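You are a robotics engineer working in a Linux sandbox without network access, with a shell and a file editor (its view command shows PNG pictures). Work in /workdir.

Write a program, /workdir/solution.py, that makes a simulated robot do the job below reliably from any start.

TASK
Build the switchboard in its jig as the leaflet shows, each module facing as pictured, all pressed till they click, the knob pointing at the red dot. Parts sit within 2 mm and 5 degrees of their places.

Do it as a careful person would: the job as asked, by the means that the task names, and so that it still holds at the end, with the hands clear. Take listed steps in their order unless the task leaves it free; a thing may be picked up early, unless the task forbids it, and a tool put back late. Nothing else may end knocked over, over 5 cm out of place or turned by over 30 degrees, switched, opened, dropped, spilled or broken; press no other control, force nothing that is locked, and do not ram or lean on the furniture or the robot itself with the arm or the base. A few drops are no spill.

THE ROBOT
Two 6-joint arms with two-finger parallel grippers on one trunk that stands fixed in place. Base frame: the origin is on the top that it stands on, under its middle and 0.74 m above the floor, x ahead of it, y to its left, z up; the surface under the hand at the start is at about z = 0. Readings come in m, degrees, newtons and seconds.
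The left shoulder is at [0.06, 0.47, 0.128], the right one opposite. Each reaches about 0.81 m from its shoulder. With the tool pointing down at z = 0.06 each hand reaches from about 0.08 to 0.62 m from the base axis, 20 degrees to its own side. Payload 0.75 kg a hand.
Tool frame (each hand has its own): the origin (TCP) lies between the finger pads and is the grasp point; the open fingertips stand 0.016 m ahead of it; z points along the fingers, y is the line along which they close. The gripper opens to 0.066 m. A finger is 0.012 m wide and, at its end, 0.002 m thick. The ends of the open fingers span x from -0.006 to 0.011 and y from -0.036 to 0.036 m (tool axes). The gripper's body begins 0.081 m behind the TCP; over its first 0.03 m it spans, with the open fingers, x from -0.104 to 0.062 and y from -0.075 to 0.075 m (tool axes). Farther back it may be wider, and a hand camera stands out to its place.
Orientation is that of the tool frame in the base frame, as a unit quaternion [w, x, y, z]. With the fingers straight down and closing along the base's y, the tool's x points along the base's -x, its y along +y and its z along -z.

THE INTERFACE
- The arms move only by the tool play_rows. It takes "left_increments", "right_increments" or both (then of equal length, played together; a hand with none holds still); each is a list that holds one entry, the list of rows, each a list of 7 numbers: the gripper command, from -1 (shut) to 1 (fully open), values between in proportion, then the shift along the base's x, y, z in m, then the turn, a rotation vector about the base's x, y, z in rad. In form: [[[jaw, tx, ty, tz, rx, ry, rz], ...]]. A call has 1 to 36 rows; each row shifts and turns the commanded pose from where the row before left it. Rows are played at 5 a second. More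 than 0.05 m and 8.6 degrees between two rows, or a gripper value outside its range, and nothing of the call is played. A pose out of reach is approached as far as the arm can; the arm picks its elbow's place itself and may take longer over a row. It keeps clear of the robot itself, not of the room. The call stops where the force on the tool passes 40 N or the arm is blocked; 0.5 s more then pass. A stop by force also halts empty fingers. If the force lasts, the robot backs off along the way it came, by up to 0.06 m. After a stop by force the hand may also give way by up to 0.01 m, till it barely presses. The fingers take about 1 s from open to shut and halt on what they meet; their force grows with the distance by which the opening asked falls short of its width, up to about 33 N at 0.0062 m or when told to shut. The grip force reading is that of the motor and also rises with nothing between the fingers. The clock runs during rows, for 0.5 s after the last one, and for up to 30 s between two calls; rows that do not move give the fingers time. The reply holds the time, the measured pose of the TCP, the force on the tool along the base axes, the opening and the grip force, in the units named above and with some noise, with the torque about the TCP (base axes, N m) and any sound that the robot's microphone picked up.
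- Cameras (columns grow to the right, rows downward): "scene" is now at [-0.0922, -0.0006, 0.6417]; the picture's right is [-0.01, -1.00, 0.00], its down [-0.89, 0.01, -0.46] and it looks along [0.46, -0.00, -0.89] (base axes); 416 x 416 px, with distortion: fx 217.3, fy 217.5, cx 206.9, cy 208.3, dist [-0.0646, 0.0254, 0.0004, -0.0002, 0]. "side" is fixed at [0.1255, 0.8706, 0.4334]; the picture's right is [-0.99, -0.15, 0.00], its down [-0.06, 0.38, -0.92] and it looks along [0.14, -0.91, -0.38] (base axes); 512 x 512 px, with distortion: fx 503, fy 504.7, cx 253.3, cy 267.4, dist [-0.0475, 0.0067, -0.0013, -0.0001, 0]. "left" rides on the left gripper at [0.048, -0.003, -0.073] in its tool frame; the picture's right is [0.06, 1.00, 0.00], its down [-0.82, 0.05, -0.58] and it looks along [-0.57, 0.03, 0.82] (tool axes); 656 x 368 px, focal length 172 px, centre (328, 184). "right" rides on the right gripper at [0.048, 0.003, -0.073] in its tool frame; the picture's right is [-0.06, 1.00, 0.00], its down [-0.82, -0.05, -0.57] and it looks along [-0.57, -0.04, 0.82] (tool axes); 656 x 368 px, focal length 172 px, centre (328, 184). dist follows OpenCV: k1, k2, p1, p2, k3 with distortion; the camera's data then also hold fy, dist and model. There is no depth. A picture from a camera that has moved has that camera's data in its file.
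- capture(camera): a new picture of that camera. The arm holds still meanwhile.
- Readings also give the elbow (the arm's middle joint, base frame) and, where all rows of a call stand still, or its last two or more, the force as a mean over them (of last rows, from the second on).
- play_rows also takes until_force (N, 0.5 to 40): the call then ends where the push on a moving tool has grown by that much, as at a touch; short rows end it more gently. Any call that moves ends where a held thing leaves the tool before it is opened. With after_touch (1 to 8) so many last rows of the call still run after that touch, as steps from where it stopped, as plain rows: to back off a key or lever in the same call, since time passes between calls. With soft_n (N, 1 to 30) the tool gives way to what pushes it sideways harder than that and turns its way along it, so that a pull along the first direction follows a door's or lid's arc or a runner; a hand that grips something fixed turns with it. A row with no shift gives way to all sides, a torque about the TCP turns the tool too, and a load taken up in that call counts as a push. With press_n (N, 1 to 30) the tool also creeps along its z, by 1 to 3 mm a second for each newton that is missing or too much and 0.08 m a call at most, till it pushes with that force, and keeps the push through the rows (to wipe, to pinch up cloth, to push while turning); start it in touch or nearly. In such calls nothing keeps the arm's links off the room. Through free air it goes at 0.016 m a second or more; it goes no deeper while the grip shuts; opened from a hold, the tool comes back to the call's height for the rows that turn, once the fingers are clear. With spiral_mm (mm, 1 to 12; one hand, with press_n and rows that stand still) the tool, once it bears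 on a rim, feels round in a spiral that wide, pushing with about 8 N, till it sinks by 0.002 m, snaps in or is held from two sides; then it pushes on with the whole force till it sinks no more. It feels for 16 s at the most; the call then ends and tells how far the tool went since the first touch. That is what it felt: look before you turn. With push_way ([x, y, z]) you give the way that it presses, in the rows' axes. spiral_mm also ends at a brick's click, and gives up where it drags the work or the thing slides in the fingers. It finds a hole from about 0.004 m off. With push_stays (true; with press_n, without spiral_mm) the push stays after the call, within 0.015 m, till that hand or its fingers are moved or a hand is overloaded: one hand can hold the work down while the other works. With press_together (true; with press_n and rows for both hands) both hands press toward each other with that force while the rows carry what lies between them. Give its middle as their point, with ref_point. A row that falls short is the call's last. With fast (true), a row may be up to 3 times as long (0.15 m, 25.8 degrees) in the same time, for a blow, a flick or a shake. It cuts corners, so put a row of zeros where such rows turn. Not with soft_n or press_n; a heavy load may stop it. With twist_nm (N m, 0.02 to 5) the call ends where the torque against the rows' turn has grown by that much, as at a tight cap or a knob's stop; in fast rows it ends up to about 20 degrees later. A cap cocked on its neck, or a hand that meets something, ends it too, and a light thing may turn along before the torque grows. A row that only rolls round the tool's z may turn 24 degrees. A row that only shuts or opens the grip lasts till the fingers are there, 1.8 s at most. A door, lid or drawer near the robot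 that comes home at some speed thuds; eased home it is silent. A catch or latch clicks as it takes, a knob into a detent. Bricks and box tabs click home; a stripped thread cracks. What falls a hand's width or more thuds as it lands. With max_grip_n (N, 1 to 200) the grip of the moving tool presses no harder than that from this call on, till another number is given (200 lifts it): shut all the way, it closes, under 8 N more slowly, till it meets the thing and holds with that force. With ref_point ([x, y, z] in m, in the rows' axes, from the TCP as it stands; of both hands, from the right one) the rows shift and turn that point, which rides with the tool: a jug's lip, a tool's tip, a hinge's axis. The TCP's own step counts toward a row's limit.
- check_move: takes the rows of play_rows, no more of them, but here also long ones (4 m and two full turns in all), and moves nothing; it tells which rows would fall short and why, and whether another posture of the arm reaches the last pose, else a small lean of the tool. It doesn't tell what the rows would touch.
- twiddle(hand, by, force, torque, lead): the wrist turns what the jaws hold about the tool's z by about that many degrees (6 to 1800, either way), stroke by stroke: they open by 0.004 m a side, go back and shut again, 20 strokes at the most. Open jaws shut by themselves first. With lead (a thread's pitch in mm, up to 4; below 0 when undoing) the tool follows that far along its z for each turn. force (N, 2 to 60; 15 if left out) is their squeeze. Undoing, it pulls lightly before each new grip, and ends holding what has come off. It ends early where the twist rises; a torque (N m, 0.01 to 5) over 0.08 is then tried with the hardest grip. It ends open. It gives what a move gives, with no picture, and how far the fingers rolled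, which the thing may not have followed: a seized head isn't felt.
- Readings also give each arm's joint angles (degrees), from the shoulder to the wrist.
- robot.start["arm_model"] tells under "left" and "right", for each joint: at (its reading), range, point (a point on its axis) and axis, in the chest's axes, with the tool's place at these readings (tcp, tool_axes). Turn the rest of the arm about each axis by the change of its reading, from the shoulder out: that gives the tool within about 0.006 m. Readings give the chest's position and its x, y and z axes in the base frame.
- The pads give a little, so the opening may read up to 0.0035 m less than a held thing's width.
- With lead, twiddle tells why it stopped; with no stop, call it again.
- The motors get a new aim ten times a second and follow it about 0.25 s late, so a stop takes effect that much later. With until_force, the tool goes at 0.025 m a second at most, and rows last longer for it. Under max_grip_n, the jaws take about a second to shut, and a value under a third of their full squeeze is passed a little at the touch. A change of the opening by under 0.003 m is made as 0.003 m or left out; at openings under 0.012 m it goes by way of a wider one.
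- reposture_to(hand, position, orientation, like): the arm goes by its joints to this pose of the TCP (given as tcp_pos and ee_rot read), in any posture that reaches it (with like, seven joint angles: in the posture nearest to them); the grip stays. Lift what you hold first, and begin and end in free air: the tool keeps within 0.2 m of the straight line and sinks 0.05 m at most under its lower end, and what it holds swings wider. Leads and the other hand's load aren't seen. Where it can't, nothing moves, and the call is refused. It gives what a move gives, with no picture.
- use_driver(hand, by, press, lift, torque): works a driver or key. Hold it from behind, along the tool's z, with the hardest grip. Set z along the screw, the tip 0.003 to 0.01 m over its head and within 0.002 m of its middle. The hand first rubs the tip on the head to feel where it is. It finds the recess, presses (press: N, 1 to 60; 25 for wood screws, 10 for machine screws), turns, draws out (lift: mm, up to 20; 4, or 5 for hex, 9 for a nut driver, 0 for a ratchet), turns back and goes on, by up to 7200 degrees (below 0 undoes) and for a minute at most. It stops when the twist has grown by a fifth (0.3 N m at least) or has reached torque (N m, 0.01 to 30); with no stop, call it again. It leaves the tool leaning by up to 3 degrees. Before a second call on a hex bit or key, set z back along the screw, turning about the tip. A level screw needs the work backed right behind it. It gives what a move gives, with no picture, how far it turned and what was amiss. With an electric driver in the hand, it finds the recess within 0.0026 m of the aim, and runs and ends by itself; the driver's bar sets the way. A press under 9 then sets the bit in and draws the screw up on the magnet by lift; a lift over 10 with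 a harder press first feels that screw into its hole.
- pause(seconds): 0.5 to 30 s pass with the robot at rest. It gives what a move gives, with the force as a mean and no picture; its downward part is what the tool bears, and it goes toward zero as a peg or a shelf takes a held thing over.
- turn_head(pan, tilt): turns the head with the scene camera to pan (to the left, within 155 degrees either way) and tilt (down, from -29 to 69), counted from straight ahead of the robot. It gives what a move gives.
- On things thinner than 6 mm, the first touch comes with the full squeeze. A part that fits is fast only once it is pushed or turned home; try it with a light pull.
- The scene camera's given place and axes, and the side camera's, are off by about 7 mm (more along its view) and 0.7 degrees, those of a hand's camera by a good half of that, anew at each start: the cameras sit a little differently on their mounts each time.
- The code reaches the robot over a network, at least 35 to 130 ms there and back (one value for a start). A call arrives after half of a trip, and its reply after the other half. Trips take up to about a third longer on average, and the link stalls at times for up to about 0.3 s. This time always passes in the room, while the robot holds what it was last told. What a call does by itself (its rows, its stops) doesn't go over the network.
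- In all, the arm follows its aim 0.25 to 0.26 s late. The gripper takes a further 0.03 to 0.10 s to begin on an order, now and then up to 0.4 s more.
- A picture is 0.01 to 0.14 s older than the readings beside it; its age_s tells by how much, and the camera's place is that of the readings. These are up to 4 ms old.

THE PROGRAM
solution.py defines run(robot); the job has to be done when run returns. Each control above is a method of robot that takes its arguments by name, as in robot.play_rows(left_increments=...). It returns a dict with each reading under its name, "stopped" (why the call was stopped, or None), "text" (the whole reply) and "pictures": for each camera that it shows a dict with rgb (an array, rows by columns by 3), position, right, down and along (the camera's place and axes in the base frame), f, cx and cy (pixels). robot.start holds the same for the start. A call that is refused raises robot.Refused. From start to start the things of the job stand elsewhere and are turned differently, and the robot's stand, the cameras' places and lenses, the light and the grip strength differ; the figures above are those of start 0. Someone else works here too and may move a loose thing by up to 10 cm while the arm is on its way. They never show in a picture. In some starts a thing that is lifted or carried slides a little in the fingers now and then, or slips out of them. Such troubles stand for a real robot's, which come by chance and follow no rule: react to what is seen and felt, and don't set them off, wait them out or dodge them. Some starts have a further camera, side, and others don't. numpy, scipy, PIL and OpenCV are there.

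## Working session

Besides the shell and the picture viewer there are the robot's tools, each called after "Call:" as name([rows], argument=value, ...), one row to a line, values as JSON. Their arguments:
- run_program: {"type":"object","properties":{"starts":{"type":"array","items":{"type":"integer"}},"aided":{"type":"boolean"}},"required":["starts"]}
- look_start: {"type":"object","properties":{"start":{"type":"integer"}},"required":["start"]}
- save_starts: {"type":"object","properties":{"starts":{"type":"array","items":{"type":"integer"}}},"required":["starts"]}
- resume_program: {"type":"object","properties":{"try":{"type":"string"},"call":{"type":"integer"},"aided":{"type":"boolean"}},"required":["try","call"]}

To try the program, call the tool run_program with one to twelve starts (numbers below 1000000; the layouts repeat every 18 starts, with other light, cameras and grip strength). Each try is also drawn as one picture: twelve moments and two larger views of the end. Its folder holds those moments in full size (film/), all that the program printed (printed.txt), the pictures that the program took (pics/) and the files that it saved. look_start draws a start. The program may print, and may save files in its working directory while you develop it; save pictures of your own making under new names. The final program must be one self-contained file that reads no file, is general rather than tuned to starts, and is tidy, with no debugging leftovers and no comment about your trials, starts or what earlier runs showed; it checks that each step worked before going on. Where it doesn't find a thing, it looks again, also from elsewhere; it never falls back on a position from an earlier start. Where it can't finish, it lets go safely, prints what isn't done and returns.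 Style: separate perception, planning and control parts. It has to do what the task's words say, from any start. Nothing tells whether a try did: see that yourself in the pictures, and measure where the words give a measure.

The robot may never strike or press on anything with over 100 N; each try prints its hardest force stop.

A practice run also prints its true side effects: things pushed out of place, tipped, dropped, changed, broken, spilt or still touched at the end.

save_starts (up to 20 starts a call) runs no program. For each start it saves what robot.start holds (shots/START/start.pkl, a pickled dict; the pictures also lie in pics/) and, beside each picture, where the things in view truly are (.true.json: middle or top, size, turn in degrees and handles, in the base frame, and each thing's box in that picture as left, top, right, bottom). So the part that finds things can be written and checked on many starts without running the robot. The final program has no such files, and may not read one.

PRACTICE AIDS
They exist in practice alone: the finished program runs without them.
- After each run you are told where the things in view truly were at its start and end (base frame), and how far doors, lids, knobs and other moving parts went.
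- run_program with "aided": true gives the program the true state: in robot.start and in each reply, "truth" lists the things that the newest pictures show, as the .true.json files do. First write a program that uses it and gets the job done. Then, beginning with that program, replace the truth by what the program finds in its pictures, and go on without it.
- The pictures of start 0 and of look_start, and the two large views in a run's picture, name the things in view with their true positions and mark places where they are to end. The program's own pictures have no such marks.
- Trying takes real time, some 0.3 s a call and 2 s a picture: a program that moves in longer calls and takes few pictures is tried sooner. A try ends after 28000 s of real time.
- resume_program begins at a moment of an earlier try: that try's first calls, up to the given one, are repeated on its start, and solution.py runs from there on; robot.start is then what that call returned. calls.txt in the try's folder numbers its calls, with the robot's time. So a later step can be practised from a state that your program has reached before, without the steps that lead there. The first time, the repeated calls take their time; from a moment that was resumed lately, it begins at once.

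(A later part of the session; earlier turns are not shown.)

Call:
run_program(starts=[112,113,114,115,116,117,118,119,120,121,122,123])

```text
start 112: the program crashed; ended at 576 s after 354 calls; force stops 0; side effects: none; picture: runs/031_start112/film.png
truly, at the start (base frame, m): module grid middle [0.145, 0.244, 0.005], turned -19.0 degrees; pilot light middle [0.137, -0.208, 0.011], turned -85.0 degrees; rocker switch middle [0.29, -0.17, 0.011], turned -114.0 degrees; rocker switch middle [0.343, -0.444, 0.011], turned 135.0 degrees; rocker switch middle [0.425, -0.031, 0.011], turned 82.0 degrees; fan regulator middle [0.206, 0.012, 0.019], turned 76.0 degrees; outlet module middle [0.366, -0.272, 0.015], turned 111.0 degrees; regulator knob middle [0.45, -0.155, 0.007], turned -162.0 degrees; face plate middle [0.414, 0.338, 0.005], turned 59.0 degrees; switchboard leaflet middle [0.653, 0.086, 0.133], turned -85.0 degrees
truly, at the end (base frame, m): module grid middle [0.338, 0.02, 0.035], turned -90.0 degrees; pilot light middle [0.338, 0.1, 0.038], turned -90.0 degrees; rocker switch middle [0.338, 0.077, 0.039], turned -90.0 degrees; rocker switch middle [0.338, 0.031, 0.039], turned -90.0 degrees; rocker switch middle [0.338, 0.054, 0.039], turned -90.0 degrees; fan regulator middle [0.338, -0.003, 0.041], turned -90.0 degrees; outlet module middle [0.338, -0.049, 0.037], turned -90.0 degrees; regulator knob middle [0.45, -0.155, 0.007], turned -162.0 degrees; face plate middle [0.338, 0.02, 0.046], turned -90.0 degrees; switchboard leaflet middle [0.653, 0.086, 0.133], turned -85.0 degrees
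Mishap: the grid is not where it was
Traceback (most recent call last):
  File "solution.py", line 2361, in run
    try: _replay_run(robot)
         ~~~~~~~~~~~^^^^^^^
  File "solution.py", line 2318, in run
    try: _plain_run(R)
         ~~~~~~~~~~^^^
  File "solution.py", line 2217, in run
    job.build()
    ~~~~~~~~~^^
  File "solution.py", line 2143, in build
    self._persist(self._fit, kind, self.bench.jig.frame @ pose((x * MM, 0, z * MM)))
    ~~~~~~~~~~~~~^^^^^^^^^^^^^^^^^^^^^^^^^^^^^^^^^^^^^^^^^^^^^^^^^^^^^^^^^^^^^^^^^^^
  File "solution.py", line 2157, in _persist
    return action(*arguments)
  File "solution.py", line 2169, in _fit
    self._move(kind, seat)
    ~~~~~~~~~~^^^^^^^^^^^^
  File "solution.py", line 2276, in new
    r = old(*a, **k)
  File "solution.py", line 2183, in _move
    return self.fitter.seat(arm, target)
           ~~~~~~~~~~~~~~~~^^^^^^^^^^^^^
  File "solution.py", line 2276, in new
    r = old(*a, **k)
  File "solution.py", line 2030, in seat
    self._let_go(arm, arm.opening + 10 * MM)
    ~~~~~~~~~~~~^^^^^^^^^^^^^^^^^^^^^^^^^^^^
  File "solution.py", line 2275, in new
    if before: before(*a, **k)
               ~~~~~~^^^^^^^^^
  File "solution.py", line 2311, in <lambda>
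    _wrap(Fitter, '_let_go', before=lambda arm, o: dbg('  let go', _fr(arm.tool @ inverse(arm.grasp.tool)), arm.force))
                                                                                          ^^^^^^^^^^^^^^
AttributeError: 'NoneType' object has no attribute 'tool'

start 113: the program crashed; ended at 621 s after 387 calls; force stops 0; side effects: none; picture: runs/031_start113/film.png
truly, at the start (base frame, m): module grid middle [0.097, 0.235, 0.005], turned -168.0 degrees; pilot light middle [0.21, 0.078, 0.011], turned -172.0 degrees; rocker switch middle [0.168, -0.053, 0.011], turned -122.0 degrees; rocker switch middle [0.237, -0.376, 0.011], turned 10.0 degrees; rocker switch middle [0.233, -0.103, 0.011], turned -166.0 degrees; fan regulator middle [0.351, -0.291, 0.019], turned -108.0 degrees; outlet module middle [0.388, -0.127, 0.015], turned -83.0 degrees; regulator knob middle [0.316, -0.09, 0.007], turned -91.0 degrees; face plate middle [0.401, 0.225, 0.005], turned 98.0 degrees; switchboard leaflet middle [0.604, -0.003, 0.133], turned -98.0 degrees
truly, at the end (base frame, m): module grid middle [0.288, 0.07, 0.035], turned -90.0 degrees; pilot light middle [0.288, 0.15, 0.038], turned 90.0 degrees; rocker switch middle [0.288, 0.104, 0.039], turned -90.0 degrees; rocker switch middle [0.288, 0.081, 0.039], turned -90.0 degrees; rocker switch middle [0.288, 0.127, 0.039], turned -90.0 degrees; fan regulator middle [0.288, 0.047, 0.041], turned -90.0 degrees; outlet module middle [0.288, 0.001, 0.037], turned -90.0 degrees; regulator knob middle [0.316, -0.09, 0.007], turned -91.0 degrees; face plate middle [0.288, 0.07, 0.046], turned -90.0 degrees; switchboard leaflet middle [0.604, -0.003, 0.133], turned -98.0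 degrees
Traceback (most recent call last):
  File "solution.py", line 2361, in run
    try: _replay_run(robot)
         ~~~~~~~~~~~^^^^^^^
  File "solution.py", line 2318, in run
    try: _plain_run(R)
         ~~~~~~~~~~^^^
  File "solution.py", line 2217, in run
    job.build()
    ~~~~~~~~~^^
  File "solution.py", line 2143, in build
    self._persist(self._fit, kind, self.bench.jig.frame @ pose((x * MM, 0, z * MM)))
    ~~~~~~~~~~~~~^^^^^^^^^^^^^^^^^^^^^^^^^^^^^^^^^^^^^^^^^^^^^^^^^^^^^^^^^^^^^^^^^^^
  File "solution.py", line 2157, in _persist
    return action(*arguments)
  File "solution.py", line 2169, in _fit
    self._move(kind, seat)
    ~~~~~~~~~~^^^^^^^^^^^^
  File "solution.py", line 2276, in new
    r = old(*a, **k)
  File "solution.py", line 2183, in _move
    return self.fitter.seat(arm, target)
           ~~~~~~~~~~~~~~~~^^^^^^^^^^^^^
  File "solution.py", line 2276, in new
    r = old(*a, **k)
  File "solution.py", line 2030, in seat
    self._let_go(arm, arm.opening + 10 * MM)
    ~~~~~~~~~~~~^^^^^^^^^^^^^^^^^^^^^^^^^^^^
  File "solution.py", line 2275, in new
    if before: before(*a, **k)
               ~~~~~~^^^^^^^^^
  File "solution.py", line 2311, in <lambda>
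    _wrap(Fitter, '_let_go', before=lambda arm, o: dbg('  let go', _fr(arm.tool @ inverse(arm.grasp.tool)), arm.force))
                                                                                          ^^^^^^^^^^^^^^
AttributeError: 'NoneType' object has no attribute 'tool'

start 114: the program crashed; ended at 547 s after 333 calls; force stops 0; side effects: none; picture: runs/031_start114/film.png
truly, at the start (base frame, m): module grid middle [0.231, 0.401, 0.005], turned -132.0 degrees; pilot light middle [0.03, -0.123, 0.011], turned -174.0 degrees; rocker switch middle [0.129, -0.082, 0.011], turned 111.0 degrees; rocker switch middle [0.187, -0.176, 0.011], turned -10.0 degrees; rocker switch middle [0.289, -0.159, 0.011], turned 21.0 degrees; fan regulator middle [0.404, -0.062, 0.019], turned -171.0 degrees; outlet module middle [0.343, -0.274, 0.015], turned -165.0 degrees; regulator knob middle [0.39, -0.172, 0.007], turned 109.0 degrees; face plate middle [0.459, 0.342, 0.005], turned -6.0 degrees; switchboard leaflet middle [0.584, -0.003, 0.133], turned -99.0 degrees
truly, at the end (base frame, m): module grid middle [0.287, 0.021, 0.035], turned -90.0 degrees; pilot light middle [0.287, 0.101, 0.038], turned -90.0 degrees; rocker switch middle [0.287, 0.055, 0.039], turned -90.0 degrees; rocker switch middle [0.287, 0.032, 0.039], turned -90.0 degrees; rocker switch middle [0.287, 0.078, 0.039], turned -90.0 degrees; fan regulator middle [0.287, -0.002, 0.041], turned -90.0 degrees; outlet module middle [0.288, -0.048, 0.037], turned -90.0 degrees; regulator knob middle [0.39, -0.172, 0.007], turned 109.0 degrees; face plate middle [0.287, 0.02, 0.053], turned -90.0 degrees; switchboard leaflet middle [0.584, -0.003, 0.133], turned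 -99.0 degrees
Traceback (most recent call last):
  File "solution.py", line 2361, in run
    try: _replay_run(robot)
         ~~~~~~~~~~~^^^^^^^
  File "solution.py", line 2318, in run
    try: _plain_run(R)
         ~~~~~~~~~~^^^
  File "solution.py", line 2217, in run
    job.build()
    ~~~~~~~~~^^
  File "solution.py", line 2143, in build
    self._persist(self._fit, kind, self.bench.jig.frame @ pose((x * MM, 0, z * MM)))
    ~~~~~~~~~~~~~^^^^^^^^^^^^^^^^^^^^^^^^^^^^^^^^^^^^^^^^^^^^^^^^^^^^^^^^^^^^^^^^^^^
  File "solution.py", line 2157, in _persist
    return action(*arguments)
  File "solution.py", line 2169, in _fit
    self._move(kind, seat)
    ~~~~~~~~~~^^^^^^^^^^^^
  File "solution.py", line 2276, in new
    r = old(*a, **k)
  File "solution.py", line 2183, in _move
    return self.fitter.seat(arm, target)
           ~~~~~~~~~~~~~~~~^^^^^^^^^^^^^
  File "solution.py", line 2276, in new
    r = old(*a, **k)
  File "solution.py", line 2030, in seat
    self._let_go(arm, arm.opening + 10 * MM)
    ~~~~~~~~~~~~^^^^^^^^^^^^^^^^^^^^^^^^^^^^
  File "solution.py", line 2275, in new
    if before: before(*a, **k)
               ~~~~~~^^^^^^^^^
  File "solution.py", line 2311, in <lambda>
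    _wrap(Fitter, '_let_go', before=lambda arm, o: dbg('  let go', _fr(arm.tool @ inverse(arm.grasp.tool)), arm.force))
                                                                                          ^^^^^^^^^^^^^^
AttributeError: 'NoneType' object has no attribute 'tool'

start 115: the program ran to its end; ended at 543 s after 300 calls; force stops 0; side effects: none; picture: runs/031_start115/film.png
truly, at the start (base frame, m): module grid middle [0.17, 0.204, 0.005], turned -129.0 degrees; pilot light middle [0.377, -0.433, 0.011], turned -154.0 degrees; rocker switch middle [0.173, -0.065, 0.011], turned 14.0 degrees; rocker switch middle [0.008, -0.333, 0.011], turned -99.0 degrees; rocker switch middle [0.2, -0.181, 0.011], turned 111.0 degrees; fan regulator middle [0.211, -0.355, 0.019], turned -54.0 degrees; outlet module middle [0.31, -0.34, 0.015], turned 9.0 degrees; regulator knob middle [0.378, -0.189, 0.007], turned 84.0 degrees; face plate middle [0.47, 0.24, 0.005], turned -54.0 degrees; switchboard leaflet middle [0.586, -0.167, 0.133], turned -93.0 degrees
truly, at the end (base frame, m): module grid middle [0.288, -0.08, 0.035], turned -90.0 degrees; pilot light middle [0.288, 0.0, 0.038], turned 90.0 degrees; rocker switch middle [0.288, -0.023, 0.039], turned -90.0 degrees; rocker switch middle [-0.013, -0.353, 0.011], turned -75.0 degrees; rocker switch middle [0.288, -0.046, 0.039], turned -90.0 degrees; fan regulator middle [0.211, -0.355, 0.019], turned -54.0 degrees; outlet module middle [0.31, -0.34, 0.015], turned 9.0 degrees; regulator knob middle [0.378, -0.189, 0.007], turned 84.0 degrees; face plate middle [0.47, 0.24, 0.005], turned -54.0 degrees; green spool middle [0.399, 0.79, 0.031], turned -180.0 degrees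; switchboard leaflet middle [0.586, -0.167, 0.133], turned -93.0 degrees
Mishap: the rocker cannot be taken as it lies
Mishap: the rocker cannot be taken as it lies
Mishap: the rocker cannot be taken as it lies
Mishap: the rocker cannot be taken as it lies
Mishap: the rocker cannot be taken as it lies
Mishap: the rocker cannot be taken as it lies
Mishap: the fingers missed the rocker
Mishap: the rocker cannot be taken as it lies
Not done: rocker, regulator, outlet, plate, knob (too many mishaps)

start 116: the program crashed; ended at 559 s after 360 calls; force stops 0; side effects: none; picture: runs/031_start116/film.png
truly, at the start (base frame, m): module grid middle [0.094, 0.157, 0.005], turned 89.0 degrees; pilot light middle [0.127, -0.075, 0.011], turned -176.0 degrees; rocker switch middle [0.049, -0.137, 0.011], turned -25.0 degrees; rocker switch middle [0.269, -0.365, 0.011], turned 90.0 degrees; rocker switch middle [0.336, -0.21, 0.011], turned -113.0 degrees; fan regulator middle [0.422, -0.355, 0.019], turned 161.0 degrees; outlet module middle [0.183, -0.37, 0.015], turned 7.0 degrees; regulator knob middle [0.417, -0.279, 0.007], turned -131.0 degrees; face plate middle [0.371, 0.297, 0.005], turned 135.0 degrees; switchboard leaflet middle [0.558, -0.087, 0.133], turned -88.0 degrees
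truly, at the end (base frame, m): module grid middle [0.238, -0.08, 0.035], turned -90.0 degrees; pilot light middle [0.238, 0.0, 0.038], turned -90.0 degrees; rocker switch middle [0.238, -0.046, 0.039], turned -90.0 degrees; rocker switch middle [0.238, -0.069, 0.039], turned -91.0 degrees; rocker switch middle [0.238, -0.023, 0.039], turned -90.0 degrees; fan regulator middle [0.238, -0.103, 0.041], turned -90.0 degrees; outlet module middle [0.238, -0.149, 0.037], turned -90.0 degrees; regulator knob middle [0.417, -0.279, 0.007], turned -131.0 degrees; face plate middle [0.238, -0.081, 0.046], turned -90.0 degrees; switchboard leaflet middle [0.558, -0.087, 0.133], turned -88.0 degrees
Mishap: the left arm was stopped
Mishap: the right arm was stopped
Traceback (most recent call last):
  File "solution.py", line 2361, in run
    try: _replay_run(robot)
         ~~~~~~~~~~~^^^^^^^
  File "solution.py", line 2318, in run
    try: _plain_run(R)
         ~~~~~~~~~~^^^
  File "solution.py", line 2217, in run
    job.build()
    ~~~~~~~~~^^
  File "solution.py", line 2143, in build
    self._persist(self._fit, kind, self.bench.jig.frame @ pose((x * MM, 0, z * MM)))
    ~~~~~~~~~~~~~^^^^^^^^^^^^^^^^^^^^^^^^^^^^^^^^^^^^^^^^^^^^^^^^^^^^^^^^^^^^^^^^^^^
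  File "solution.py", line 2157, in _persist
    return action(*arguments)
  File "solution.py", line 2169, in _fit
    self._move(kind, seat)
    ~~~~~~~~~~^^^^^^^^^^^^
  File "solution.py", line 2276, in new
    r = old(*a, **k)
  File "solution.py", line 2183, in _move
    return self.fitter.seat(arm, target)
           ~~~~~~~~~~~~~~~~^^^^^^^^^^^^^
  File "solution.py", line 2276, in new
    r = old(*a, **k)
  File "solution.py", line 2030, in seat
    self._let_go(arm, arm.opening + 10 * MM)
    ~~~~~~~~~~~~^^^^^^^^^^^^^^^^^^^^^^^^^^^^
  File "solution.py", line 2275, in new
    if before: before(*a, **k)
               ~~~~~~^^^^^^^^^
  File "solution.py", line 2311, in <lambda>
    _wrap(Fitter, '_let_go', before=lambda arm, o: dbg('  let go', _fr(arm.tool @ inverse(arm.grasp.tool)), arm.force))
                                                                                          ^^^^^^^^^^^^^^
AttributeError: 'NoneType' object has no attribute 'tool'

start 117: the program crashed; ended at 573 s after 368 calls; force stops 0; side effects: none; picture: runs/031_start117/film.png
truly, at the start (base frame, m): module grid middle [0.164, 0.186, 0.005], turned 77.0 degrees; pilot light middle [0.48, -0.114, 0.011], turned -93.0 degrees; rocker switch middle [0.224, -0.164, 0.011], turned 78.0 degrees; rocker switch middle [0.163, -0.299, 0.011], turned 64.0 degrees; rocker switch middle [0.34, -0.184, 0.011], turned 94.0 degrees; fan regulator middle [0.354, -0.287, 0.019], turned -69.0 degrees; outlet module middle [0.453, -0.288, 0.015], turned -87.0 degrees; regulator knob middle [0.407, -0.17, 0.007], turned 67.0 degrees; face plate middle [0.38, 0.411, 0.005], turned -107.0 degrees; switchboard leaflet middle [0.646, 0.035, 0.133], turned -93.0 degrees
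truly, at the end (base frame, m): module grid middle [0.338, 0.02, 0.035], turned -90.0 degrees; pilot light middle [0.338, 0.1, 0.038], turned -90.0 degrees; rocker switch middle [0.338, 0.054, 0.039], turned -90.0 degrees; rocker switch middle [0.338, 0.031, 0.039], turned -90.0 degrees; rocker switch middle [0.338, 0.077, 0.039], turned -90.0 degrees; fan regulator middle [0.339, -0.003, 0.041], turned -90.0 degrees; outlet module middle [0.339, -0.049, 0.037], turned -90.0 degrees; regulator knob middle [0.407, -0.17, 0.007], turned 67.0 degrees; face plate middle [0.338, 0.016, 0.051], turned 90.0 degrees; switchboard leaflet middle [0.646, 0.035, 0.133], turned -93.0 degrees
Traceback (most recent call last):
  File "solution.py", line 2361, in run
    try: _replay_run(robot)
         ~~~~~~~~~~~^^^^^^^
  File "solution.py", line 2318, in run
    try: _plain_run(R)
         ~~~~~~~~~~^^^
  File "solution.py", line 2217, in run
    job.build()
    ~~~~~~~~~^^
  File "solution.py", line 2143, in build
    self._persist(self._fit, kind, self.bench.jig.frame @ pose((x * MM, 0, z * MM)))
    ~~~~~~~~~~~~~^^^^^^^^^^^^^^^^^^^^^^^^^^^^^^^^^^^^^^^^^^^^^^^^^^^^^^^^^^^^^^^^^^^
  File "solution.py", line 2157, in _persist
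    return action(*arguments)
  File "solution.py", line 2169, in _fit
    self._move(kind, seat)
    ~~~~~~~~~~^^^^^^^^^^^^
  File "solution.py", line 2276, in new
    r = old(*a, **k)
  File "solution.py", line 2183, in _move
    return self.fitter.seat(arm, target)
           ~~~~~~~~~~~~~~~~^^^^^^^^^^^^^
  File "solution.py", line 2276, in new
    r = old(*a, **k)
  File "solution.py", line 2030, in seat
    self._let_go(arm, arm.opening + 10 * MM)
    ~~~~~~~~~~~~^^^^^^^^^^^^^^^^^^^^^^^^^^^^
  File "solution.py", line 2275, in new
    if before: before(*a, **k)
               ~~~~~~^^^^^^^^^
  File "solution.py", line 2311, in <lambda>
    _wrap(Fitter, '_let_go', before=lambda arm, o: dbg('  let go', _fr(arm.tool @ inverse(arm.grasp.tool)), arm.force))
                                                                                          ^^^^^^^^^^^^^^
AttributeError: 'NoneType' object has no attribute 'tool'

start 118: the program crashed; ended at 525 s after 324 calls; force stops 0; side effects: none; picture: runs/031_start118/film.png
truly, at the start (base frame, m): module grid middle [0.15, 0.081, 0.005], turned 79.0 degrees; pilot light middle [0.279, -0.337, 0.011], turned 148.0 degrees; rocker switch middle [0.221, -0.202, 0.011], turned 132.0 degrees; rocker switch middle [0.129, -0.341, 0.011], turned 54.0 degrees; rocker switch middle [0.322, -0.171, 0.011], turned 98.0 degrees; fan regulator middle [0.479, -0.334, 0.019], turned -92.0 degrees; outlet module middle [0.404, -0.238, 0.015], turned -117.0 degrees; regulator knob middle [0.486, -0.257, 0.007], turned 142.0 degrees; face plate middle [0.473, 0.422, 0.005], turned -50.0 degrees; switchboard leaflet middle [0.636, -0.046, 0.133], turned -94.0 degrees
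truly, at the end (base frame, m): module grid middle [0.338, 0.02, 0.035], turned -90.0 degrees; pilot light middle [0.338, 0.1, 0.038], turned -90.0 degrees; rocker switch middle [0.338, 0.054, 0.039], turned -90.0 degrees; rocker switch middle [0.338, 0.031, 0.039], turned -90.0 degrees; rocker switch middle [0.338, 0.077, 0.039], turned -89.0 degrees; fan regulator middle [0.339, -0.003, 0.041], turned -90.0 degrees; outlet module middle [0.339, -0.049, 0.037], turned -90.0 degrees; regulator knob middle [0.486, -0.257, 0.007], turned 142.0 degrees; face plate middle [0.339, 0.019, 0.046], turned 90.0 degrees; switchboard leaflet middle [0.636, -0.046, 0.133], turned -94.0 degrees
Traceback (most recent call last):
  File "solution.py", line 2361, in run
    try: _replay_run(robot)
         ~~~~~~~~~~~^^^^^^^
  File "solution.py", line 2318, in run
    try: _plain_run(R)
         ~~~~~~~~~~^^^
  File "solution.py", line 2217, in run
    job.build()
    ~~~~~~~~~^^
  File "solution.py", line 2143, in build
    self._persist(self._fit, kind, self.bench.jig.frame @ pose((x * MM, 0, z * MM)))
    ~~~~~~~~~~~~~^^^^^^^^^^^^^^^^^^^^^^^^^^^^^^^^^^^^^^^^^^^^^^^^^^^^^^^^^^^^^^^^^^^
  File "solution.py", line 2157, in _persist
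    return action(*arguments)
  File "solution.py", line 2169, in _fit
    self._move(kind, seat)
    ~~~~~~~~~~^^^^^^^^^^^^
  File "solution.py", line 2276, in new
    r = old(*a, **k)
  File "solution.py", line 2183, in _move
    return self.fitter.seat(arm, target)
           ~~~~~~~~~~~~~~~~^^^^^^^^^^^^^
  File "solution.py", line 2276, in new
    r = old(*a, **k)
  File "solution.py", line 2030, in seat
    self._let_go(arm, arm.opening + 10 * MM)
    ~~~~~~~~~~~~^^^^^^^^^^^^^^^^^^^^^^^^^^^^
  File "solution.py", line 2275, in new
    if before: before(*a, **k)
               ~~~~~~^^^^^^^^^
  File "solution.py", line 2311, in <lambda>
    _wrap(Fitter, '_let_go', before=lambda arm, o: dbg('  let go', _fr(arm.tool @ inverse(arm.grasp.tool)), arm.force))
                                                                                          ^^^^^^^^^^^^^^
AttributeError: 'NoneType' object has no attribute 'tool'

start 119: the program crashed; ended at 512 s after 329 calls; force stops 0; side effects: none; picture: runs/031_start119/film.png
truly, at the start (base frame, m): module grid middle [0.138, 0.192, 0.005], turned -166.0 degrees; pilot light middle [0.148, -0.005, 0.011], turned -124.0 degrees; rocker switch middle [0.179, -0.256, 0.011], turned -68.0 degrees; rocker switch middle [0.292, -0.329, 0.011], turned -157.0 degrees; rocker switch middle [0.281, -0.19, 0.011], turned 12.0 degrees; fan regulator middle [0.349, -0.485, 0.019], turned -8.0 degrees; outlet module middle [0.379, -0.275, 0.015], turned 97.0 degrees; regulator knob middle [0.409, 0.013, 0.007], turned -169.0 degrees; face plate middle [0.347, 0.389, 0.005], turned 10.0 degrees; switchboard leaflet middle [0.552, -0.032, 0.133], turned -89.0 degrees
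truly, at the end (base frame, m): module grid middle [0.288, 0.02, 0.035], turned -90.0 degrees; pilot light middle [0.288, 0.1, 0.038], turned -90.0 degrees; rocker switch middle [0.288, 0.054, 0.039], turned -90.0 degrees; rocker switch middle [0.288, 0.031, 0.039], turned -90.0 degrees; rocker switch middle [0.288, 0.077, 0.039], turned -90.0 degrees; fan regulator middle [0.288, -0.003, 0.041], turned -90.0 degrees; outlet module middle [0.288, -0.049, 0.037], turned -90.0 degrees; regulator knob middle [0.409, 0.013, 0.007], turned -169.0 degrees; face plate middle [0.288, 0.02, 0.046], turned -90.0 degrees; switchboard leaflet middle [0.552, -0.032, 0.133], turned -89.0 degrees
Traceback (most recent call last):
  File "solution.py", line 2361, in run
    try: _replay_run(robot)
         ~~~~~~~~~~~^^^^^^^
  File "solution.py", line 2318, in run
    try: _plain_run(R)
         ~~~~~~~~~~^^^
  File "solution.py", line 2217, in run
    job.build()
    ~~~~~~~~~^^
  File "solution.py", line 2143, in build
    self._persist(self._fit, kind, self.bench.jig.frame @ pose((x * MM, 0, z * MM)))
    ~~~~~~~~~~~~~^^^^^^^^^^^^^^^^^^^^^^^^^^^^^^^^^^^^^^^^^^^^^^^^^^^^^^^^^^^^^^^^^^^
  File "solution.py", line 2157, in _persist
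    return action(*arguments)
  File "solution.py", line 2169, in _fit
    self._move(kind, seat)
    ~~~~~~~~~~^^^^^^^^^^^^
  File "solution.py", line 2276, in new
    r = old(*a, **k)
  File "solution.py", line 2183, in _move
    return self.fitter.seat(arm, target)
           ~~~~~~~~~~~~~~~~^^^^^^^^^^^^^
  File "solution.py", line 2276, in new
    r = old(*a, **k)
  File "solution.py", line 2030, in seat
    self._let_go(arm, arm.opening + 10 * MM)
    ~~~~~~~~~~~~^^^^^^^^^^^^^^^^^^^^^^^^^^^^
  File "solution.py", line 2275, in new
    if before: before(*a, **k)
               ~~~~~~^^^^^^^^^
  File "solution.py", line 2311, in <lambda>
    _wrap(Fitter, '_let_go', before=lambda arm, o: dbg('  let go', _fr(arm.tool @ inverse(arm.grasp.tool)), arm.force))
                                                                                          ^^^^^^^^^^^^^^
AttributeError: 'NoneType' object has no attribute 'tool'

start 120: the program crashed; ended at 517 s after 334 calls; force stops 0; side effects: none; picture: runs/031_start120/film.png
truly, at the start (base frame, m): module grid middle [0.106, 0.272, 0.005], turned 139.0 degrees; pilot light middle [0.18, -0.197, 0.011], turned -101.0 degrees; rocker switch middle [0.145, -0.128, 0.011], turned -56.0 degrees; rocker switch middle [0.226, -0.419, 0.017], turned 58.0 degrees; rocker switch middle [0.418, -0.135, 0.011], turned 77.0 degrees; fan regulator middle [0.345, -0.384, 0.019], turned -140.0 degrees; outlet module middle [0.382, -0.234, 0.015], turned -35.0 degrees; regulator knob middle [0.442, -0.011, 0.007], turned 178.0 degrees; face plate middle [0.346, 0.325, 0.005], turned -128.0 degrees; switchboard leaflet middle [0.618, -0.095, 0.133], turned -88.0 degrees
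truly, at the end (base frame, m): module grid middle [0.288, -0.03, 0.035], turned -90.0 degrees; pilot light middle [0.288, 0.05, 0.038], turned 90.0 degrees; rocker switch middle [0.288, 0.004, 0.039], turned -90.0 degrees; rocker switch middle [0.288, -0.019, 0.039], turned -90.0 degrees; rocker switch middle [0.288, 0.027, 0.039], turned -90.0 degrees; fan regulator middle [0.288, -0.053, 0.041], turned -90.0 degrees; outlet module middle [0.288, -0.099, 0.037], turned -90.0 degrees; regulator knob middle [0.442, -0.011, 0.007], turned 178.0 degrees; face plate middle [0.288, -0.03, 0.046], turned 90.0 degrees; switchboard leaflet middle [0.618, -0.095, 0.133], turned -88.0 degrees
Mishap: the pilot is not where it was
Traceback (most recent call last):
  File "solution.py", line 2361, in run
    try: _replay_run(robot)
         ~~~~~~~~~~~^^^^^^^
  File "solution.py", line 2318, in run
    try: _plain_run(R)
         ~~~~~~~~~~^^^
  File "solution.py", line 2217, in run
    job.build()
    ~~~~~~~~~^^
  File "solution.py", line 2143, in build
    self._persist(self._fit, kind, self.bench.jig.frame @ pose((x * MM, 0, z * MM)))
    ~~~~~~~~~~~~~^^^^^^^^^^^^^^^^^^^^^^^^^^^^^^^^^^^^^^^^^^^^^^^^^^^^^^^^^^^^^^^^^^^
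  File "solution.py", line 2157, in _persist
    return action(*arguments)
  File "solution.py", line 2169, in _fit
    self._move(kind, seat)
    ~~~~~~~~~~^^^^^^^^^^^^
  File "solution.py", line 2276, in new
    r = old(*a, **k)
  File "solution.py", line 2183, in _move
    return self.fitter.seat(arm, target)
           ~~~~~~~~~~~~~~~~^^^^^^^^^^^^^
  File "solution.py", line 2276, in new
    r = old(*a, **k)
  File "solution.py", line 2030, in seat
    self._let_go(arm, arm.opening + 10 * MM)
    ~~~~~~~~~~~~^^^^^^^^^^^^^^^^^^^^^^^^^^^^
  File "solution.py", line 2275, in new
    if before: before(*a, **k)
               ~~~~~~^^^^^^^^^
  File "solution.py", line 2311, in <lambda>
    _wrap(Fitter, '_let_go', before=lambda arm, o: dbg('  let go', _fr(arm.tool @ inverse(arm.grasp.tool)), arm.force))
                                                                                          ^^^^^^^^^^^^^^
AttributeError: 'NoneType' object has no attribute 'tool'

start 121: the program crashed; ended at 604 s after 369 calls; force stops 0; side effects: none; picture: runs/031_start121/film.png
truly, at the start (base frame, m): module grid middle [0.151, 0.255, 0.005], turned 149.0 degrees; pilot light middle [0.463, -0.227, 0.011], turned 115.0 degrees; rocker switch middle [0.233, -0.259, 0.011], turned -33.0 degrees; rocker switch middle [0.323, -0.436, 0.011], turned 136.0 degrees; rocker switch middle [0.457, -0.103, 0.011], turned 103.0 degrees; fan regulator middle [0.288, -0.53, 0.019], turned -26.0 degrees; outlet module middle [0.339, -0.315, 0.015], turned -82.0 degrees; regulator knob middle [0.473, -0.377, 0.007], turned -22.0 degrees; face plate middle [0.502, 0.205, 0.005], turned -88.0 degrees; switchboard leaflet middle [0.611, -0.172, 0.133], turned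 -88.0 degrees
truly, at the end (base frame, m): module grid middle [0.338, -0.08, 0.035], turned -90.0 degrees; pilot light middle [0.337, 0.0, 0.038], turned 90.0 degrees; rocker switch middle [0.338, -0.046, 0.039], turned -91.0 degrees; rocker switch middle [0.338, -0.069, 0.039], turned -91.0 degrees; rocker switch middle [0.338, -0.023, 0.039], turned -90.0 degrees; fan regulator middle [0.338, -0.103, 0.041], turned -90.0 degrees; outlet module middle [0.338, -0.149, 0.037], turned -90.0 degrees; regulator knob middle [0.473, -0.377, 0.007], turned -22.0 degrees; face plate middle [0.338, -0.08, 0.046], turned -90.0 degrees; switchboard leaflet middle [0.611, -0.172, 0.133], turned -88.0 degrees; green spool middle [0.449, 0.79, 0.031], turned -180.0 degrees
Mishap: the grid is not where it was
Traceback (most recent call last):
  File "solution.py", line 2361, in run
    try: _replay_run(robot)
         ~~~~~~~~~~~^^^^^^^
  File "solution.py", line 2318, in run
    try: _plain_run(R)
         ~~~~~~~~~~^^^
  File "solution.py", line 2217, in run
    job.build()
    ~~~~~~~~~^^
  File "solution.py", line 2143, in build
    self._persist(self._fit, kind, self.bench.jig.frame @ pose((x * MM, 0, z * MM)))
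    ~~~~~~~~~~~~~^^^^^^^^^^^^^^^^^^^^^^^^^^^^^^^^^^^^^^^^^^^^^^^^^^^^^^^^^^^^^^^^^^^
  File "solution.py", line 2157, in _persist
    return action(*arguments)
  File "solution.py", line 2169, in _fit
    self._move(kind, seat)
    ~~~~~~~~~~^^^^^^^^^^^^
  File "solution.py", line 2276, in new
    r = old(*a, **k)
  File "solution.py", line 2183, in _move
    return self.fitter.seat(arm, target)
           ~~~~~~~~~~~~~~~~^^^^^^^^^^^^^
  File "solution.py", line 2276, in new
    r = old(*a, **k)
  File "solution.py", line 2030, in seat
    self._let_go(arm, arm.opening + 10 * MM)
    ~~~~~~~~~~~~^^^^^^^^^^^^^^^^^^^^^^^^^^^^
  File "solution.py", line 2275, in new
    if before: before(*a, **k)
               ~~~~~~^^^^^^^^^
  File "solution.py", line 2311, in <lambda>
    _wrap(Fitter, '_let_go', before=lambda arm, o: dbg('  let go', _fr(arm.tool @ inverse(arm.grasp.tool)), arm.force))
                                                                                          ^^^^^^^^^^^^^^
AttributeError: 'NoneType' object has no attribute 'tool'

start 122: the program crashed; ended at 669 s after 388 calls; force stops 0; side effects: none; picture: runs/031_start122/film.png
truly, at the start (base frame, m): module grid middle [0.39, -0.211, 0.005], turned -15.0 degrees; pilot light middle [0.216, 0.348, 0.011], turned 116.0 degrees; rocker switch middle [0.289, 0.133, 0.011], turned 56.0 degrees; rocker switch middle [0.259, 0.227, 0.011], turned 177.0 degrees; rocker switch middle [0.18, 0.146, 0.011], turned 171.0 degrees; fan regulator middle [-0.006, 0.157, 0.019], turned -142.0 degrees; outlet module middle [0.132, 0.223, 0.015], turned -81.0 degrees; regulator knob middle [0.046, 0.293, 0.007], turned -57.0 degrees; face plate middle [0.131, -0.273, 0.005],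 turned 163.0 degrees
truly, at the end (base frame, m): module grid middle [0.162, -0.02, 0.035], turned -90.0 degrees; pilot light middle [0.162, 0.061, 0.038], turned -90.0 degrees; rocker switch middle [0.162, 0.015, 0.039], turned -90.0 degrees; rocker switch middle [0.162, -0.008, 0.039], turned -90.0 degrees; rocker switch middle [0.162, 0.038, 0.039], turned -90.0 degrees; fan regulator middle [0.162, -0.043, 0.041], turned -90.0 degrees; outlet module middle [0.162, -0.089, 0.037], turned -90.0 degrees; regulator knob middle [0.046, 0.293, 0.007], turned -57.0 degrees; face plate middle [0.163, -0.017, 0.051], turned 90.0 degrees; switchboard leaflet middle [-0.166, 0.007, 0.133], turned 89.0 degrees
Mishap: the right arm was stopped
Mishap: the pilot is not where it was
Traceback (most recent call last):
  File "solution.py", line 2361, in run
    try: _replay_run(robot)
         ~~~~~~~~~~~^^^^^^^
  File "solution.py", line 2318, in run
    try: _plain_run(R)
         ~~~~~~~~~~^^^
  File "solution.py", line 2217, in run
    job.build()
    ~~~~~~~~~^^
  File "solution.py", line 2143, in build
    self._persist(self._fit, kind, self.bench.jig.frame @ pose((x * MM, 0, z * MM)))
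    ~~~~~~~~~~~~~^^^^^^^^^^^^^^^^^^^^^^^^^^^^^^^^^^^^^^^^^^^^^^^^^^^^^^^^^^^^^^^^^^^
  File "solution.py", line 2157, in _persist
    return action(*arguments)
  File "solution.py", line 2169, in _fit
    self._move(kind, seat)
    ~~~~~~~~~~^^^^^^^^^^^^
  File "solution.py", line 2276, in new
    r = old(*a, **k)
  File "solution.py", line 2183, in _move
    return self.fitter.seat(arm, target)
           ~~~~~~~~~~~~~~~~^^^^^^^^^^^^^
  File "solution.py", line 2276, in new
    r = old(*a, **k)
  File "solution.py", line 2030, in seat
    self._let_go(arm, arm.opening + 10 * MM)
    ~~~~~~~~~~~~^^^^^^^^^^^^^^^^^^^^^^^^^^^^
  File "solution.py", line 2275, in new
    if before: before(*a, **k)
               ~~~~~~^^^^^^^^^
  File "solution.py", line 2311, in <lambda>
    _wrap(Fitter, '_let_go', before=lambda arm, o: dbg('  let go', _fr(arm.tool @ inverse(arm.grasp.tool)), arm.force))
                                                                                          ^^^^^^^^^^^^^^
AttributeError: 'NoneType' object has no attribute 'tool'

start 123: the program crashed; ended at 572 s after 374 calls; force stops 0; side effects: none; picture: runs/031_start123/film.png
truly, at the start (base frame, m): module grid middle [0.145, 0.102, 0.005], turned 2.0 degrees; pilot light middle [0.494, -0.355, 0.011], turned -117.0 degrees; rocker switch middle [0.175, -0.085, 0.011], turned 23.0 degrees; rocker switch middle [0.201, -0.416, 0.011], turned -134.0 degrees; rocker switch middle [0.23, -0.219, 0.011], turned -152.0 degrees; fan regulator middle [0.474, -0.482, 0.019], turned -137.0 degrees; outlet module middle [0.351, -0.374, 0.015], turned 6.0 degrees; regulator knob middle [0.439, -0.19, 0.007], turned 167.0 degrees; face plate middle [0.247, 0.329, 0.005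], turned 177.0 degrees; switchboard leaflet middle [0.667, -0.156, 0.133], turned -86.0 degrees
truly, at the end (base frame, m): module grid middle [0.338, -0.08, 0.035], turned -90.0 degrees; pilot light middle [0.337, 0.0, 0.038], turned -90.0 degrees; rocker switch middle [0.338, -0.023, 0.039], turned -90.0 degrees; rocker switch middle [0.338, -0.069, 0.039], turned -90.0 degrees; rocker switch middle [0.338, -0.046, 0.039], turned -90.0 degrees; fan regulator middle [0.338, -0.103, 0.041], turned -90.0 degrees; outlet module middle [0.338, -0.149, 0.037], turned -90.0 degrees; regulator knob middle [0.439, -0.19, 0.007], turned 167.0 degrees; face plate middle [0.338, -0.08, 0.046], turned -90.0 degrees; switchboard leaflet middle [0.667, -0.156, 0.133], turned -86.0 degrees; green spool middle [0.449, 0.79, 0.031], turned -180.0 degrees
Traceback (most recent call last):
  File "solution.py", line 2361, in run
    try: _replay_run(robot)
         ~~~~~~~~~~~^^^^^^^
  File "solution.py", line 2318, in run
    try: _plain_run(R)
         ~~~~~~~~~~^^^
  File "solution.py", line 2217, in run
    job.build()
    ~~~~~~~~~^^
  File "solution.py", line 2143, in build
    self._persist(self._fit, kind, self.bench.jig.frame @ pose((x * MM, 0, z * MM)))
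    ~~~~~~~~~~~~~^^^^^^^^^^^^^^^^^^^^^^^^^^^^^^^^^^^^^^^^^^^^^^^^^^^^^^^^^^^^^^^^^^^
  File "solution.py", line 2157, in _persist
    return action(*arguments)
  File "solution.py", line 2169, in _fit
    self._move(kind, seat)
    ~~~~~~~~~~^^^^^^^^^^^^
  File "solution.py", line 2276, in new
    r = old(*a, **k)
  File "solution.py", line 2183, in _move
    return self.fitter.seat(arm, target)
           ~~~~~~~~~~~~~~~~^^^^^^^^^^^^^
  File "solution.py", line 2276, in new
    r = old(*a, **k)
  File "solution.py", line 2030, in seat
    self._let_go(arm, arm.opening + 10 * MM)
    ~~~~~~~~~~~~^^^^^^^^^^^^^^^^^^^^^^^^^^^^
  File "solution.py", line 2275, in new
    if before: before(*a, **k)
               ~~~~~~^^^^^^^^^
  File "solution.py", line 2311, in <lambda>
    _wrap(Fitter, '_let_go', before=lambda arm, o: dbg('  let go', _fr(arm.tool @ inverse(arm.grasp.tool)), arm.force))
                                                                                          ^^^^^^^^^^^^^^
AttributeError: 'NoneType' object has no attribute 'tool'
```

```bash
cd /workdir && cat tmp/dev.py && cat tmp/lg.sh && grep -n "rocker\|Mishap" runs/031_start115/dbg.txt | cut -c1-220 | tail -60
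```

```text
import traceback, os
REPLAY = globals().get('REPLAY')
_dbg = {'R': None, 'f': None, 'clock': 0}
def mmdeg(d): return np.r_[d[:3]*1000, np.degrees(d[3:])].round(1)
def dbg(*a):
    R = _dbg['R']; n = sum(e[0] != 'note' for e in R.log) - 1
    c = [e[2]["clock"] for e in R.log[-12:] if isinstance(e[2], dict) and "clock" in e[2]]
    print(f'#{n} {c[-1] if c else 0:.0f}s', *a, file=_dbg['f'], flush=True)
def _wrap(owner, name, before=None, after=None):
    old = owner[name] if isinstance(owner, dict) else getattr(owner, name)
    static = not isinstance(owner, dict) and isinstance(owner.__dict__[name], staticmethod)
    def new(*a, **k):
        if before: before(*a, **k)
        r = old(*a, **k)
        if after: after(r, *a, **k)
        return r
    if isinstance(owner, dict): owner[name] = new
    else: setattr(owner, name, staticmethod(new) if static else new)
def _fr(f): return f'({f[0,3]:.3f},{f[1,3]:.3f},{f[2,3]:.3f}) {rest_of(f)} y{np.degrees(yaw_of(f)):.0f}'
def _shot(view, tag, things): _dbg['R'].note('fit', view.frame, tag, things)
def _after_refit(r, view, part, *a, **k):
    dbg('   refit', part.kind, '->', None if r is None else f'{r.kind} {r.score:.2f} {mmdeg(difference(r.frame, part.frame))}')
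    _shot(view, 'refit' if r else 'FAIL', [((r or part).kind, (r or part).frame)])
def _after_rec(r, view, kinds, place, *a, **k):
    dbg('   recognise', place[:2].round(3), '->', None if r is None else f'{r.kind} {r.score:.2f} {_fr(r.frame)}')
    _shot(view, 'rec', [(r.kind, r.frame)] if r else [])
_wrap(globals(), 'refit', after=_after_refit)
def _after_held(r, view, part, tool, *a, **k):
    pinch = tool @ PINCH
    dbg('   held', part.kind, '->', None if r is None else f'{r.score:.2f} slip {mmdeg(difference(inverse(pinch) @ r.frame @ inverse(part.frame) @ pinch, np.eye(4)))}')
    _shot(view, 'refit' if r else 'FAIL', [((r or part).kind, (r or part).frame)])
_wrap(globals(), 'refit_held', after=_after_held)
_wrap(globals(), 'recognise', after=_after_rec)
_wrap(globals(), 'find_mount', after=lambda r, *a: dbg('mount', round(r[1], 2), mmdeg(difference(r[0], a[1]))))
_wrap(globals(), 'find_jig_closely', after=lambda r, v, g, **k: (dbg('  jig', round(r.agreement, 2), mmdeg(difference(r.frame, g))), _shot(v, 'jig', [('jig', r.frame)])))
_wrap(Scout, 'find_jig', after=lambda r, s: dbg('jig', _fr(s.bench.jig.frame), [(p.kind, _fr(p.frame)) for p in s.bench.loose]))
_wrap(Scout, '_take_in', after=lambda r, s, v: dbg('specks', [(k.kinds[0][:2], *k.middle[:2].round(2).tolist(), round(k.score, 2)) for k in s.bench.specks if k.score > .1]))
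_wrap(Scout, '_examine', before=lambda s, v, k: dbg('examine', k.kinds[0], k.middle[:2].round(3), round(k.score, 2)))
_wrap(Scout, 'sight', after=lambda r, s, arm, board, *a: dbg('   sight board', mmdeg(difference(r, board)), *(('part in board', mmdeg(difference(inverse(r) @ arm.part.frame, np.eye(4)))) if arm.part else ())))
_wrap(Scout, 'sight_laid', after=lambda r, s, arm, part, board: dbg('   laid in board', mmdeg(difference(inverse(s.bench.jig.frame) @ part.frame, np.eye(4)))))
_wrap(Fitter, 'secure', after=lambda r, s, part, seat: dbg('SECURED', part.kind))
def _after_nudge(r, arm, target): dbg('      step nudge err', mmdeg(difference(inverse(_dbg['board']) @ arm.tool @ PINCH, inverse(_dbg['board']) @ target @ PINCH)), arm.force)
_wrap(Arm, 'nudge', after=_after_nudge)
_wrap(Fitter, 'pick', before=lambda s, arm, part, g: dbg('PICK', arm.side, part.kind, _fr(part.frame), f'lean {np.degrees(np.arccos(min(1, -(part.frame @ g.tool)[2, 2]))):.0f} w{g.width * 1000:.0f}', 'ROUGH' * g.rough))
_wrap(Fitter, 'put_down', before=lambda s, arm, f: dbg('PUT', arm.side, arm.part.kind, _fr(f)))
_wrap(Fitter, 'seat', before=lambda s, arm, f: dbg('SEAT', arm.side, arm.part.kind))
_wrap(Fitter, '_press', before=lambda s, kind, seat: dbg(' PRESS', kind, 'owed', s.bench.clicks_owed()))
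_wrap(Fitter, '_push', after=lambda r, arm, home, *a: dbg('  pushed', mmdeg(difference(arm.tool, home)), arm.force, 'clicks', arm.clicks, 'pops', arm.pops))
_wrap(Fitter, '_let_go', before=lambda arm, o: dbg('  let go', _fr(arm.tool @ inverse(arm.grasp.tool)), arm.force))
_wrap(Arm, 'set_jaw', after=lambda r, arm, o, **k: dbg(f'  jaw {o * 1000:.0f} -> {arm.opening * 1000:.1f}'))
_wrap(Job, '_recover', before=lambda s: dbg('!!! MISHAP', traceback.format_exc().strip().splitlines()[-1], [l.split()[-1] for l in traceback.format_exc().splitlines() if l.startswith('  File') and not l.endswith('new')]))
_plain_run = run
def run(robot):
    np.set_printoptions(suppress=True, linewidth=200, precision=3)
    R = _dbg['R'] = Recorder(robot, *(REPLAY or ())); _dbg['f'] = open(globals().get('DBG', 'dbg.txt'), 'w')
    try: _plain_run(R)
    except BaseException: dbg(traceback.format_exc()); raise
    finally:
        dbg('END', f'cpu {time.process_time():.0f}s')
        if 'DBG' not in globals(): R.save()
def _after_follow(r, arm, path, **k):
    if _dbg.get('entering') and arm.part:
        b = _dbg['board']; p = inverse(b) @ arm.tool @ inverse(arm.grasp.tool); t = inverse(b) @ np.array(path)[-1] @ inverse(arm.grasp.tool)
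        dbg('      step', len(path), 'to z', round(t[2, 3] * 1000, 1), 'err', mmdeg(difference(p, t))[:5], arm.force)
_wrap(Arm, 'follow', after=_after_follow)
_wrap(Fitter, '_enter', before=lambda s, arm, ib, b: _dbg.update(entering=True, board=b), after=lambda *a: _dbg.update(entering=False))
_wrap(Scout, 'sight', after=lambda r, *a: _dbg.update(board=r))
_wrap(Job, '_recover', before=lambda s: _dbg.update(entering=False))

# ---- snapshots of the job's state before each move
import io, sys, types
_mod = sys.modules['sol'] = types.ModuleType('sol')
for _n, _c in list(globals().items()):
    if isinstance(_c, type) and _n in 'Job Bench Arm Driver Scout Fitter Chain ArmModel Part Speck Prism Shape Grasp'.split():
        _c.__module__ = 'sol'; setattr(_mod, _n, _c)
class _P(pickle.Pickler):
    def persistent_id(s, o): return 'robot' if isinstance(o, Recorder) else None
class _U(pickle.Unpickler):
    def persistent_load(s, i): return _dbg['R']
_snaps = {}
def _snap(job, *a):
    f = io.BytesIO(); _P(f).dump(job); _snaps[sum(e[0] != 'note' for e in _dbg['R'].log) - 1] = f.getvalue()
def load_snap(name, call): return _U(io.BytesIO(pickle.load(open(f'/workdir/runs/{name}/snap.pkl', 'rb'))[call])).load()
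_wrap(Job, '_move', before=_snap)
_replay_run = run
def run(robot):
    global _plain_run, REPLAY
    if REPLAY and 'DBG' not in globals():
        name, call = REPLAY; REPLAY = None
        def _plain_run(R):
            R.log = [e for e in pickle.load(open(f'/workdir/runs/{name}/log.pkl', 'rb')) if e[0] != 'note'][:call + 1]
            job = load_snap(name, call)
            if 'experiment' in globals(): return experiment(job)
            try:
                for kind, x, z in STEPS[len(job.bench.fitted):]:
                    job._persist(job._fit, kind, job.bench.jig.frame @ pose((x * MM, 0, z * MM)))
            except Unfinished as reason: print('Not done', reason)
            job.stand_back()
    try: _replay_run(robot)
    finally: pickle.dump(_snaps, open(f'/workdir/runs/{REPLAY[0]}/snap.pkl' if REPLAY else 'snap.pkl', 'wb'))
_wrap(Arm, 'bear', after=lambda r, arm, home, f: arm.part is None and dbg('      bear', f[-1], mmdeg(difference(arm.tool, home)), 'tilt', np.degrees(arm.tool[2, :2]).round(1), arm.force, getattr(arm, "torque", 0), arm.clicks))
#!/bin/bash
# lg.sh RUN from to [pattern to drop]
awk -v a=$2 -v b=$3 '/^#/{n=substr($1,2)+0} n>=a && n<=b' /workdir/runs/$1/dbg.txt | grep -v "${4:-XXXX}" | sed "s/<run_path>.Mishap: //; s/'_persist', '_fit', '_move', //" | cut -c1-${5:-170}
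112:#157 274s    held rocker -> 0.94 slip [-0.7 -0.1  0.   0.   0.7  0.1]
113:#157 274s PUT right rocker (0.440,-0.047,0.010) right side y-90
116:#167 292s PICK right rocker (0.202,-0.161,0.009) right side y110 lean 4 w32 
117:#169 302s    refit rocker -> rocker 0.99 [ 0.  -0.1 -1.5 -0.  -0.5 -0. ]
118:#171 304s    refit rocker -> rocker 0.97 [-0.4  0.2  0.3  0.1 -0.1  0.4]
120:#175 309s    held rocker -> 0.96 slip [ 0.5 -0.3  0.  -0.2  0.4  0.3]
121:#175 309s PUT right rocker (0.440,-0.103,0.010) right side y90
124:#185 326s PICK right rocker (0.441,-0.104,0.009) right side y90 lean 32 w45 
125:#188 336s    refit rocker -> rocker 0.93 [-5.8  0.5 -0.7  0.3 -0.4 -1.3]
126:#190 338s    refit rocker -> rocker 0.88 [ 0.4  0.   0.3  0.6 -0.6  0.2]
128:#194 343s    held rocker -> 0.90 slip [ 0.3 -0.1  0.  -0.2 -0.   0.2]
129:#194 343s PUT right rocker (0.410,-0.240,0.000) upright y-90
132:#203 360s PICK left rocker (0.440,-0.046,0.009) right side y-90 lean 32 w45 
133:#206 369s    refit rocker -> rocker 0.94 [-0.1  0.  -0.7  0.7  0.  -0.5]
134:#208 370s    refit rocker -> rocker 0.96 [-0.  -0.1  0.5  0.4  0.3 -0. ]
136:#212 376s    held rocker -> 0.94 slip [-0.2 -0.   0.  -0.2  0.3 -0.2]
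137:#212 376s PUT left rocker (0.440,-0.090,0.000) upright y90
140:#221 392s PICK right rocker (0.440,-0.091,0.001) upright y90 lean 0 w45 
141:#224 401s    refit rocker -> rocker 0.99 [-1.   0.3 -1.7 -1.2 -0.   0.1]
142:#226 403s    refit rocker -> rocker 1.00 [ 0.3  0.1  0.  -1.3 -0.  -0.1]
144:#230 408s    held rocker -> 0.96 slip [ 0.3 -0.1  0.  -0.2 -0.2  0.1]
145:#230 408s SEAT right rocker
146:#232 415s    held rocker -> 0.99 slip [-0.1  0.   0.  -0.   0.3 -0.2]
150:#235 418s    held rocker -> 0.93 slip [ 0.  -0.   0.   0.2  0.   0.1]
155:#239 426s    held rocker -> 0.92 slip [ 0.1  0.   0.  -0.2 -0.5  0.2]
160:#245 433s SECURED rocker
161:#245 433s PICK right rocker (0.410,-0.239,0.002) upright y-90 lean 0 w45 
162:#247 436s    refit rocker -> rocker 0.98 [ 0.   3.4 -3.7  0.6 -0.1  0.3]
163:#249 438s    refit rocker -> rocker 0.95 [ 0.1 -0.   0.3  0.8 -0.1  0.3]
165:#253 443s    held rocker -> 0.97 slip [ 0.3 -0.1  0.   0.3 -0.3 -0.2]
166:#253 443s SEAT right rocker
167:#255 446s    held rocker -> 0.93 slip [ 0.  -0.   0.  -0.  -0.2 -0.1]
171:#258 449s    held rocker -> 0.95 slip [ 0.  -0.1  0.   0.2  0.2  0.2]
176:#262 457s    held rocker -> 0.96 slip [-0.   0.  -0.  -0.  -0.4 -0.1]
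181:#270 466s SECURED rocker
182:#272 473s examine rocker [ 0.013 -0.328] 2.0
183:#272 473s    recognise [ 0.014 -0.321] -> rocker 1.31 (0.011,-0.344,0.007) right side y-100
184:#272 473s !!! MISHAP <run_path>.Mishap: the rocker cannot be taken as it lies ['_persist', '_fit', '_move']
185:#275 481s examine rocker [ 0.013 -0.327] 2.0
186:#275 481s    recognise [ 0.014 -0.323] -> rocker 1.31 (0.011,-0.345,0.007) right side y-99
187:#275 481s !!! MISHAP <run_path>.Mishap: the rocker cannot be taken as it lies ['_persist', '_fit', '_move']
188:#278 490s examine rocker [ 0.014 -0.328] 2.0
189:#278 490s    recognise [ 0.015 -0.324] -> rocker 1.30 (0.010,-0.344,0.008) right side y-100
190:#278 490s !!! MISHAP <run_path>.Mishap: the rocker cannot be taken as it lies ['_persist', '_fit', '_move']
191:#281 498s examine rocker [ 0.013 -0.328] 2.0
192:#281 498s    recognise [ 0.014 -0.324] -> rocker 1.30 (0.010,-0.345,0.008) right side y-100
193:#281 498s !!! MISHAP <run_path>.Mishap: the rocker cannot be taken as it lies ['_persist', '_fit', '_move']
194:#284 505s examine rocker [ 0.013 -0.328] 2.0
195:#284 505s    recognise [ 0.014 -0.324] -> rocker 1.29 (0.010,-0.345,0.007) right side y-100
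196:#284 505s !!! MISHAP <run_path>.Mishap: the rocker cannot be taken as it lies ['_persist', '_fit', '_move']
197:#287 512s examine rocker [ 0.013 -0.328] 2.0
198:#287 512s    recognise [ 0.014 -0.324] -> rocker 1.30 (0.011,-0.345,0.008) right side y-100
199:#287 512s !!! MISHAP <run_path>.Mishap: the rocker cannot be taken as it lies ['_persist', '_fit', '_move']
200:#288 515s PICK right rocker (0.011,-0.345,0.008) right side y-100 lean 41 w45 ROUGH
201:#290 522s    refit rocker -> rocker 0.99 [ 0.2  1.4 -0.7  0.5 -0.   0.1]
202:#292 524s    refit rocker -> rocker 0.96 [-0.1 -0.3  0.3  0.1 -0.1  0.1]
205:#295 529s !!! MISHAP <run_path>.Mishap: the fingers missed the rocker ['_persist', '_fit', '_move', 'pick']
206:#298 537s examine rocker [ 0.014 -0.327] 2.0
207:#298 537s    recognise [-0.012 -0.344] -> rocker 1.31 (-0.003,-0.365,0.007) right side y-75
208:#298 537s !!! MISHAP <run_path>.Mishap: the rocker cannot be taken as it lies ['_persist', '_fit', '_move']
```

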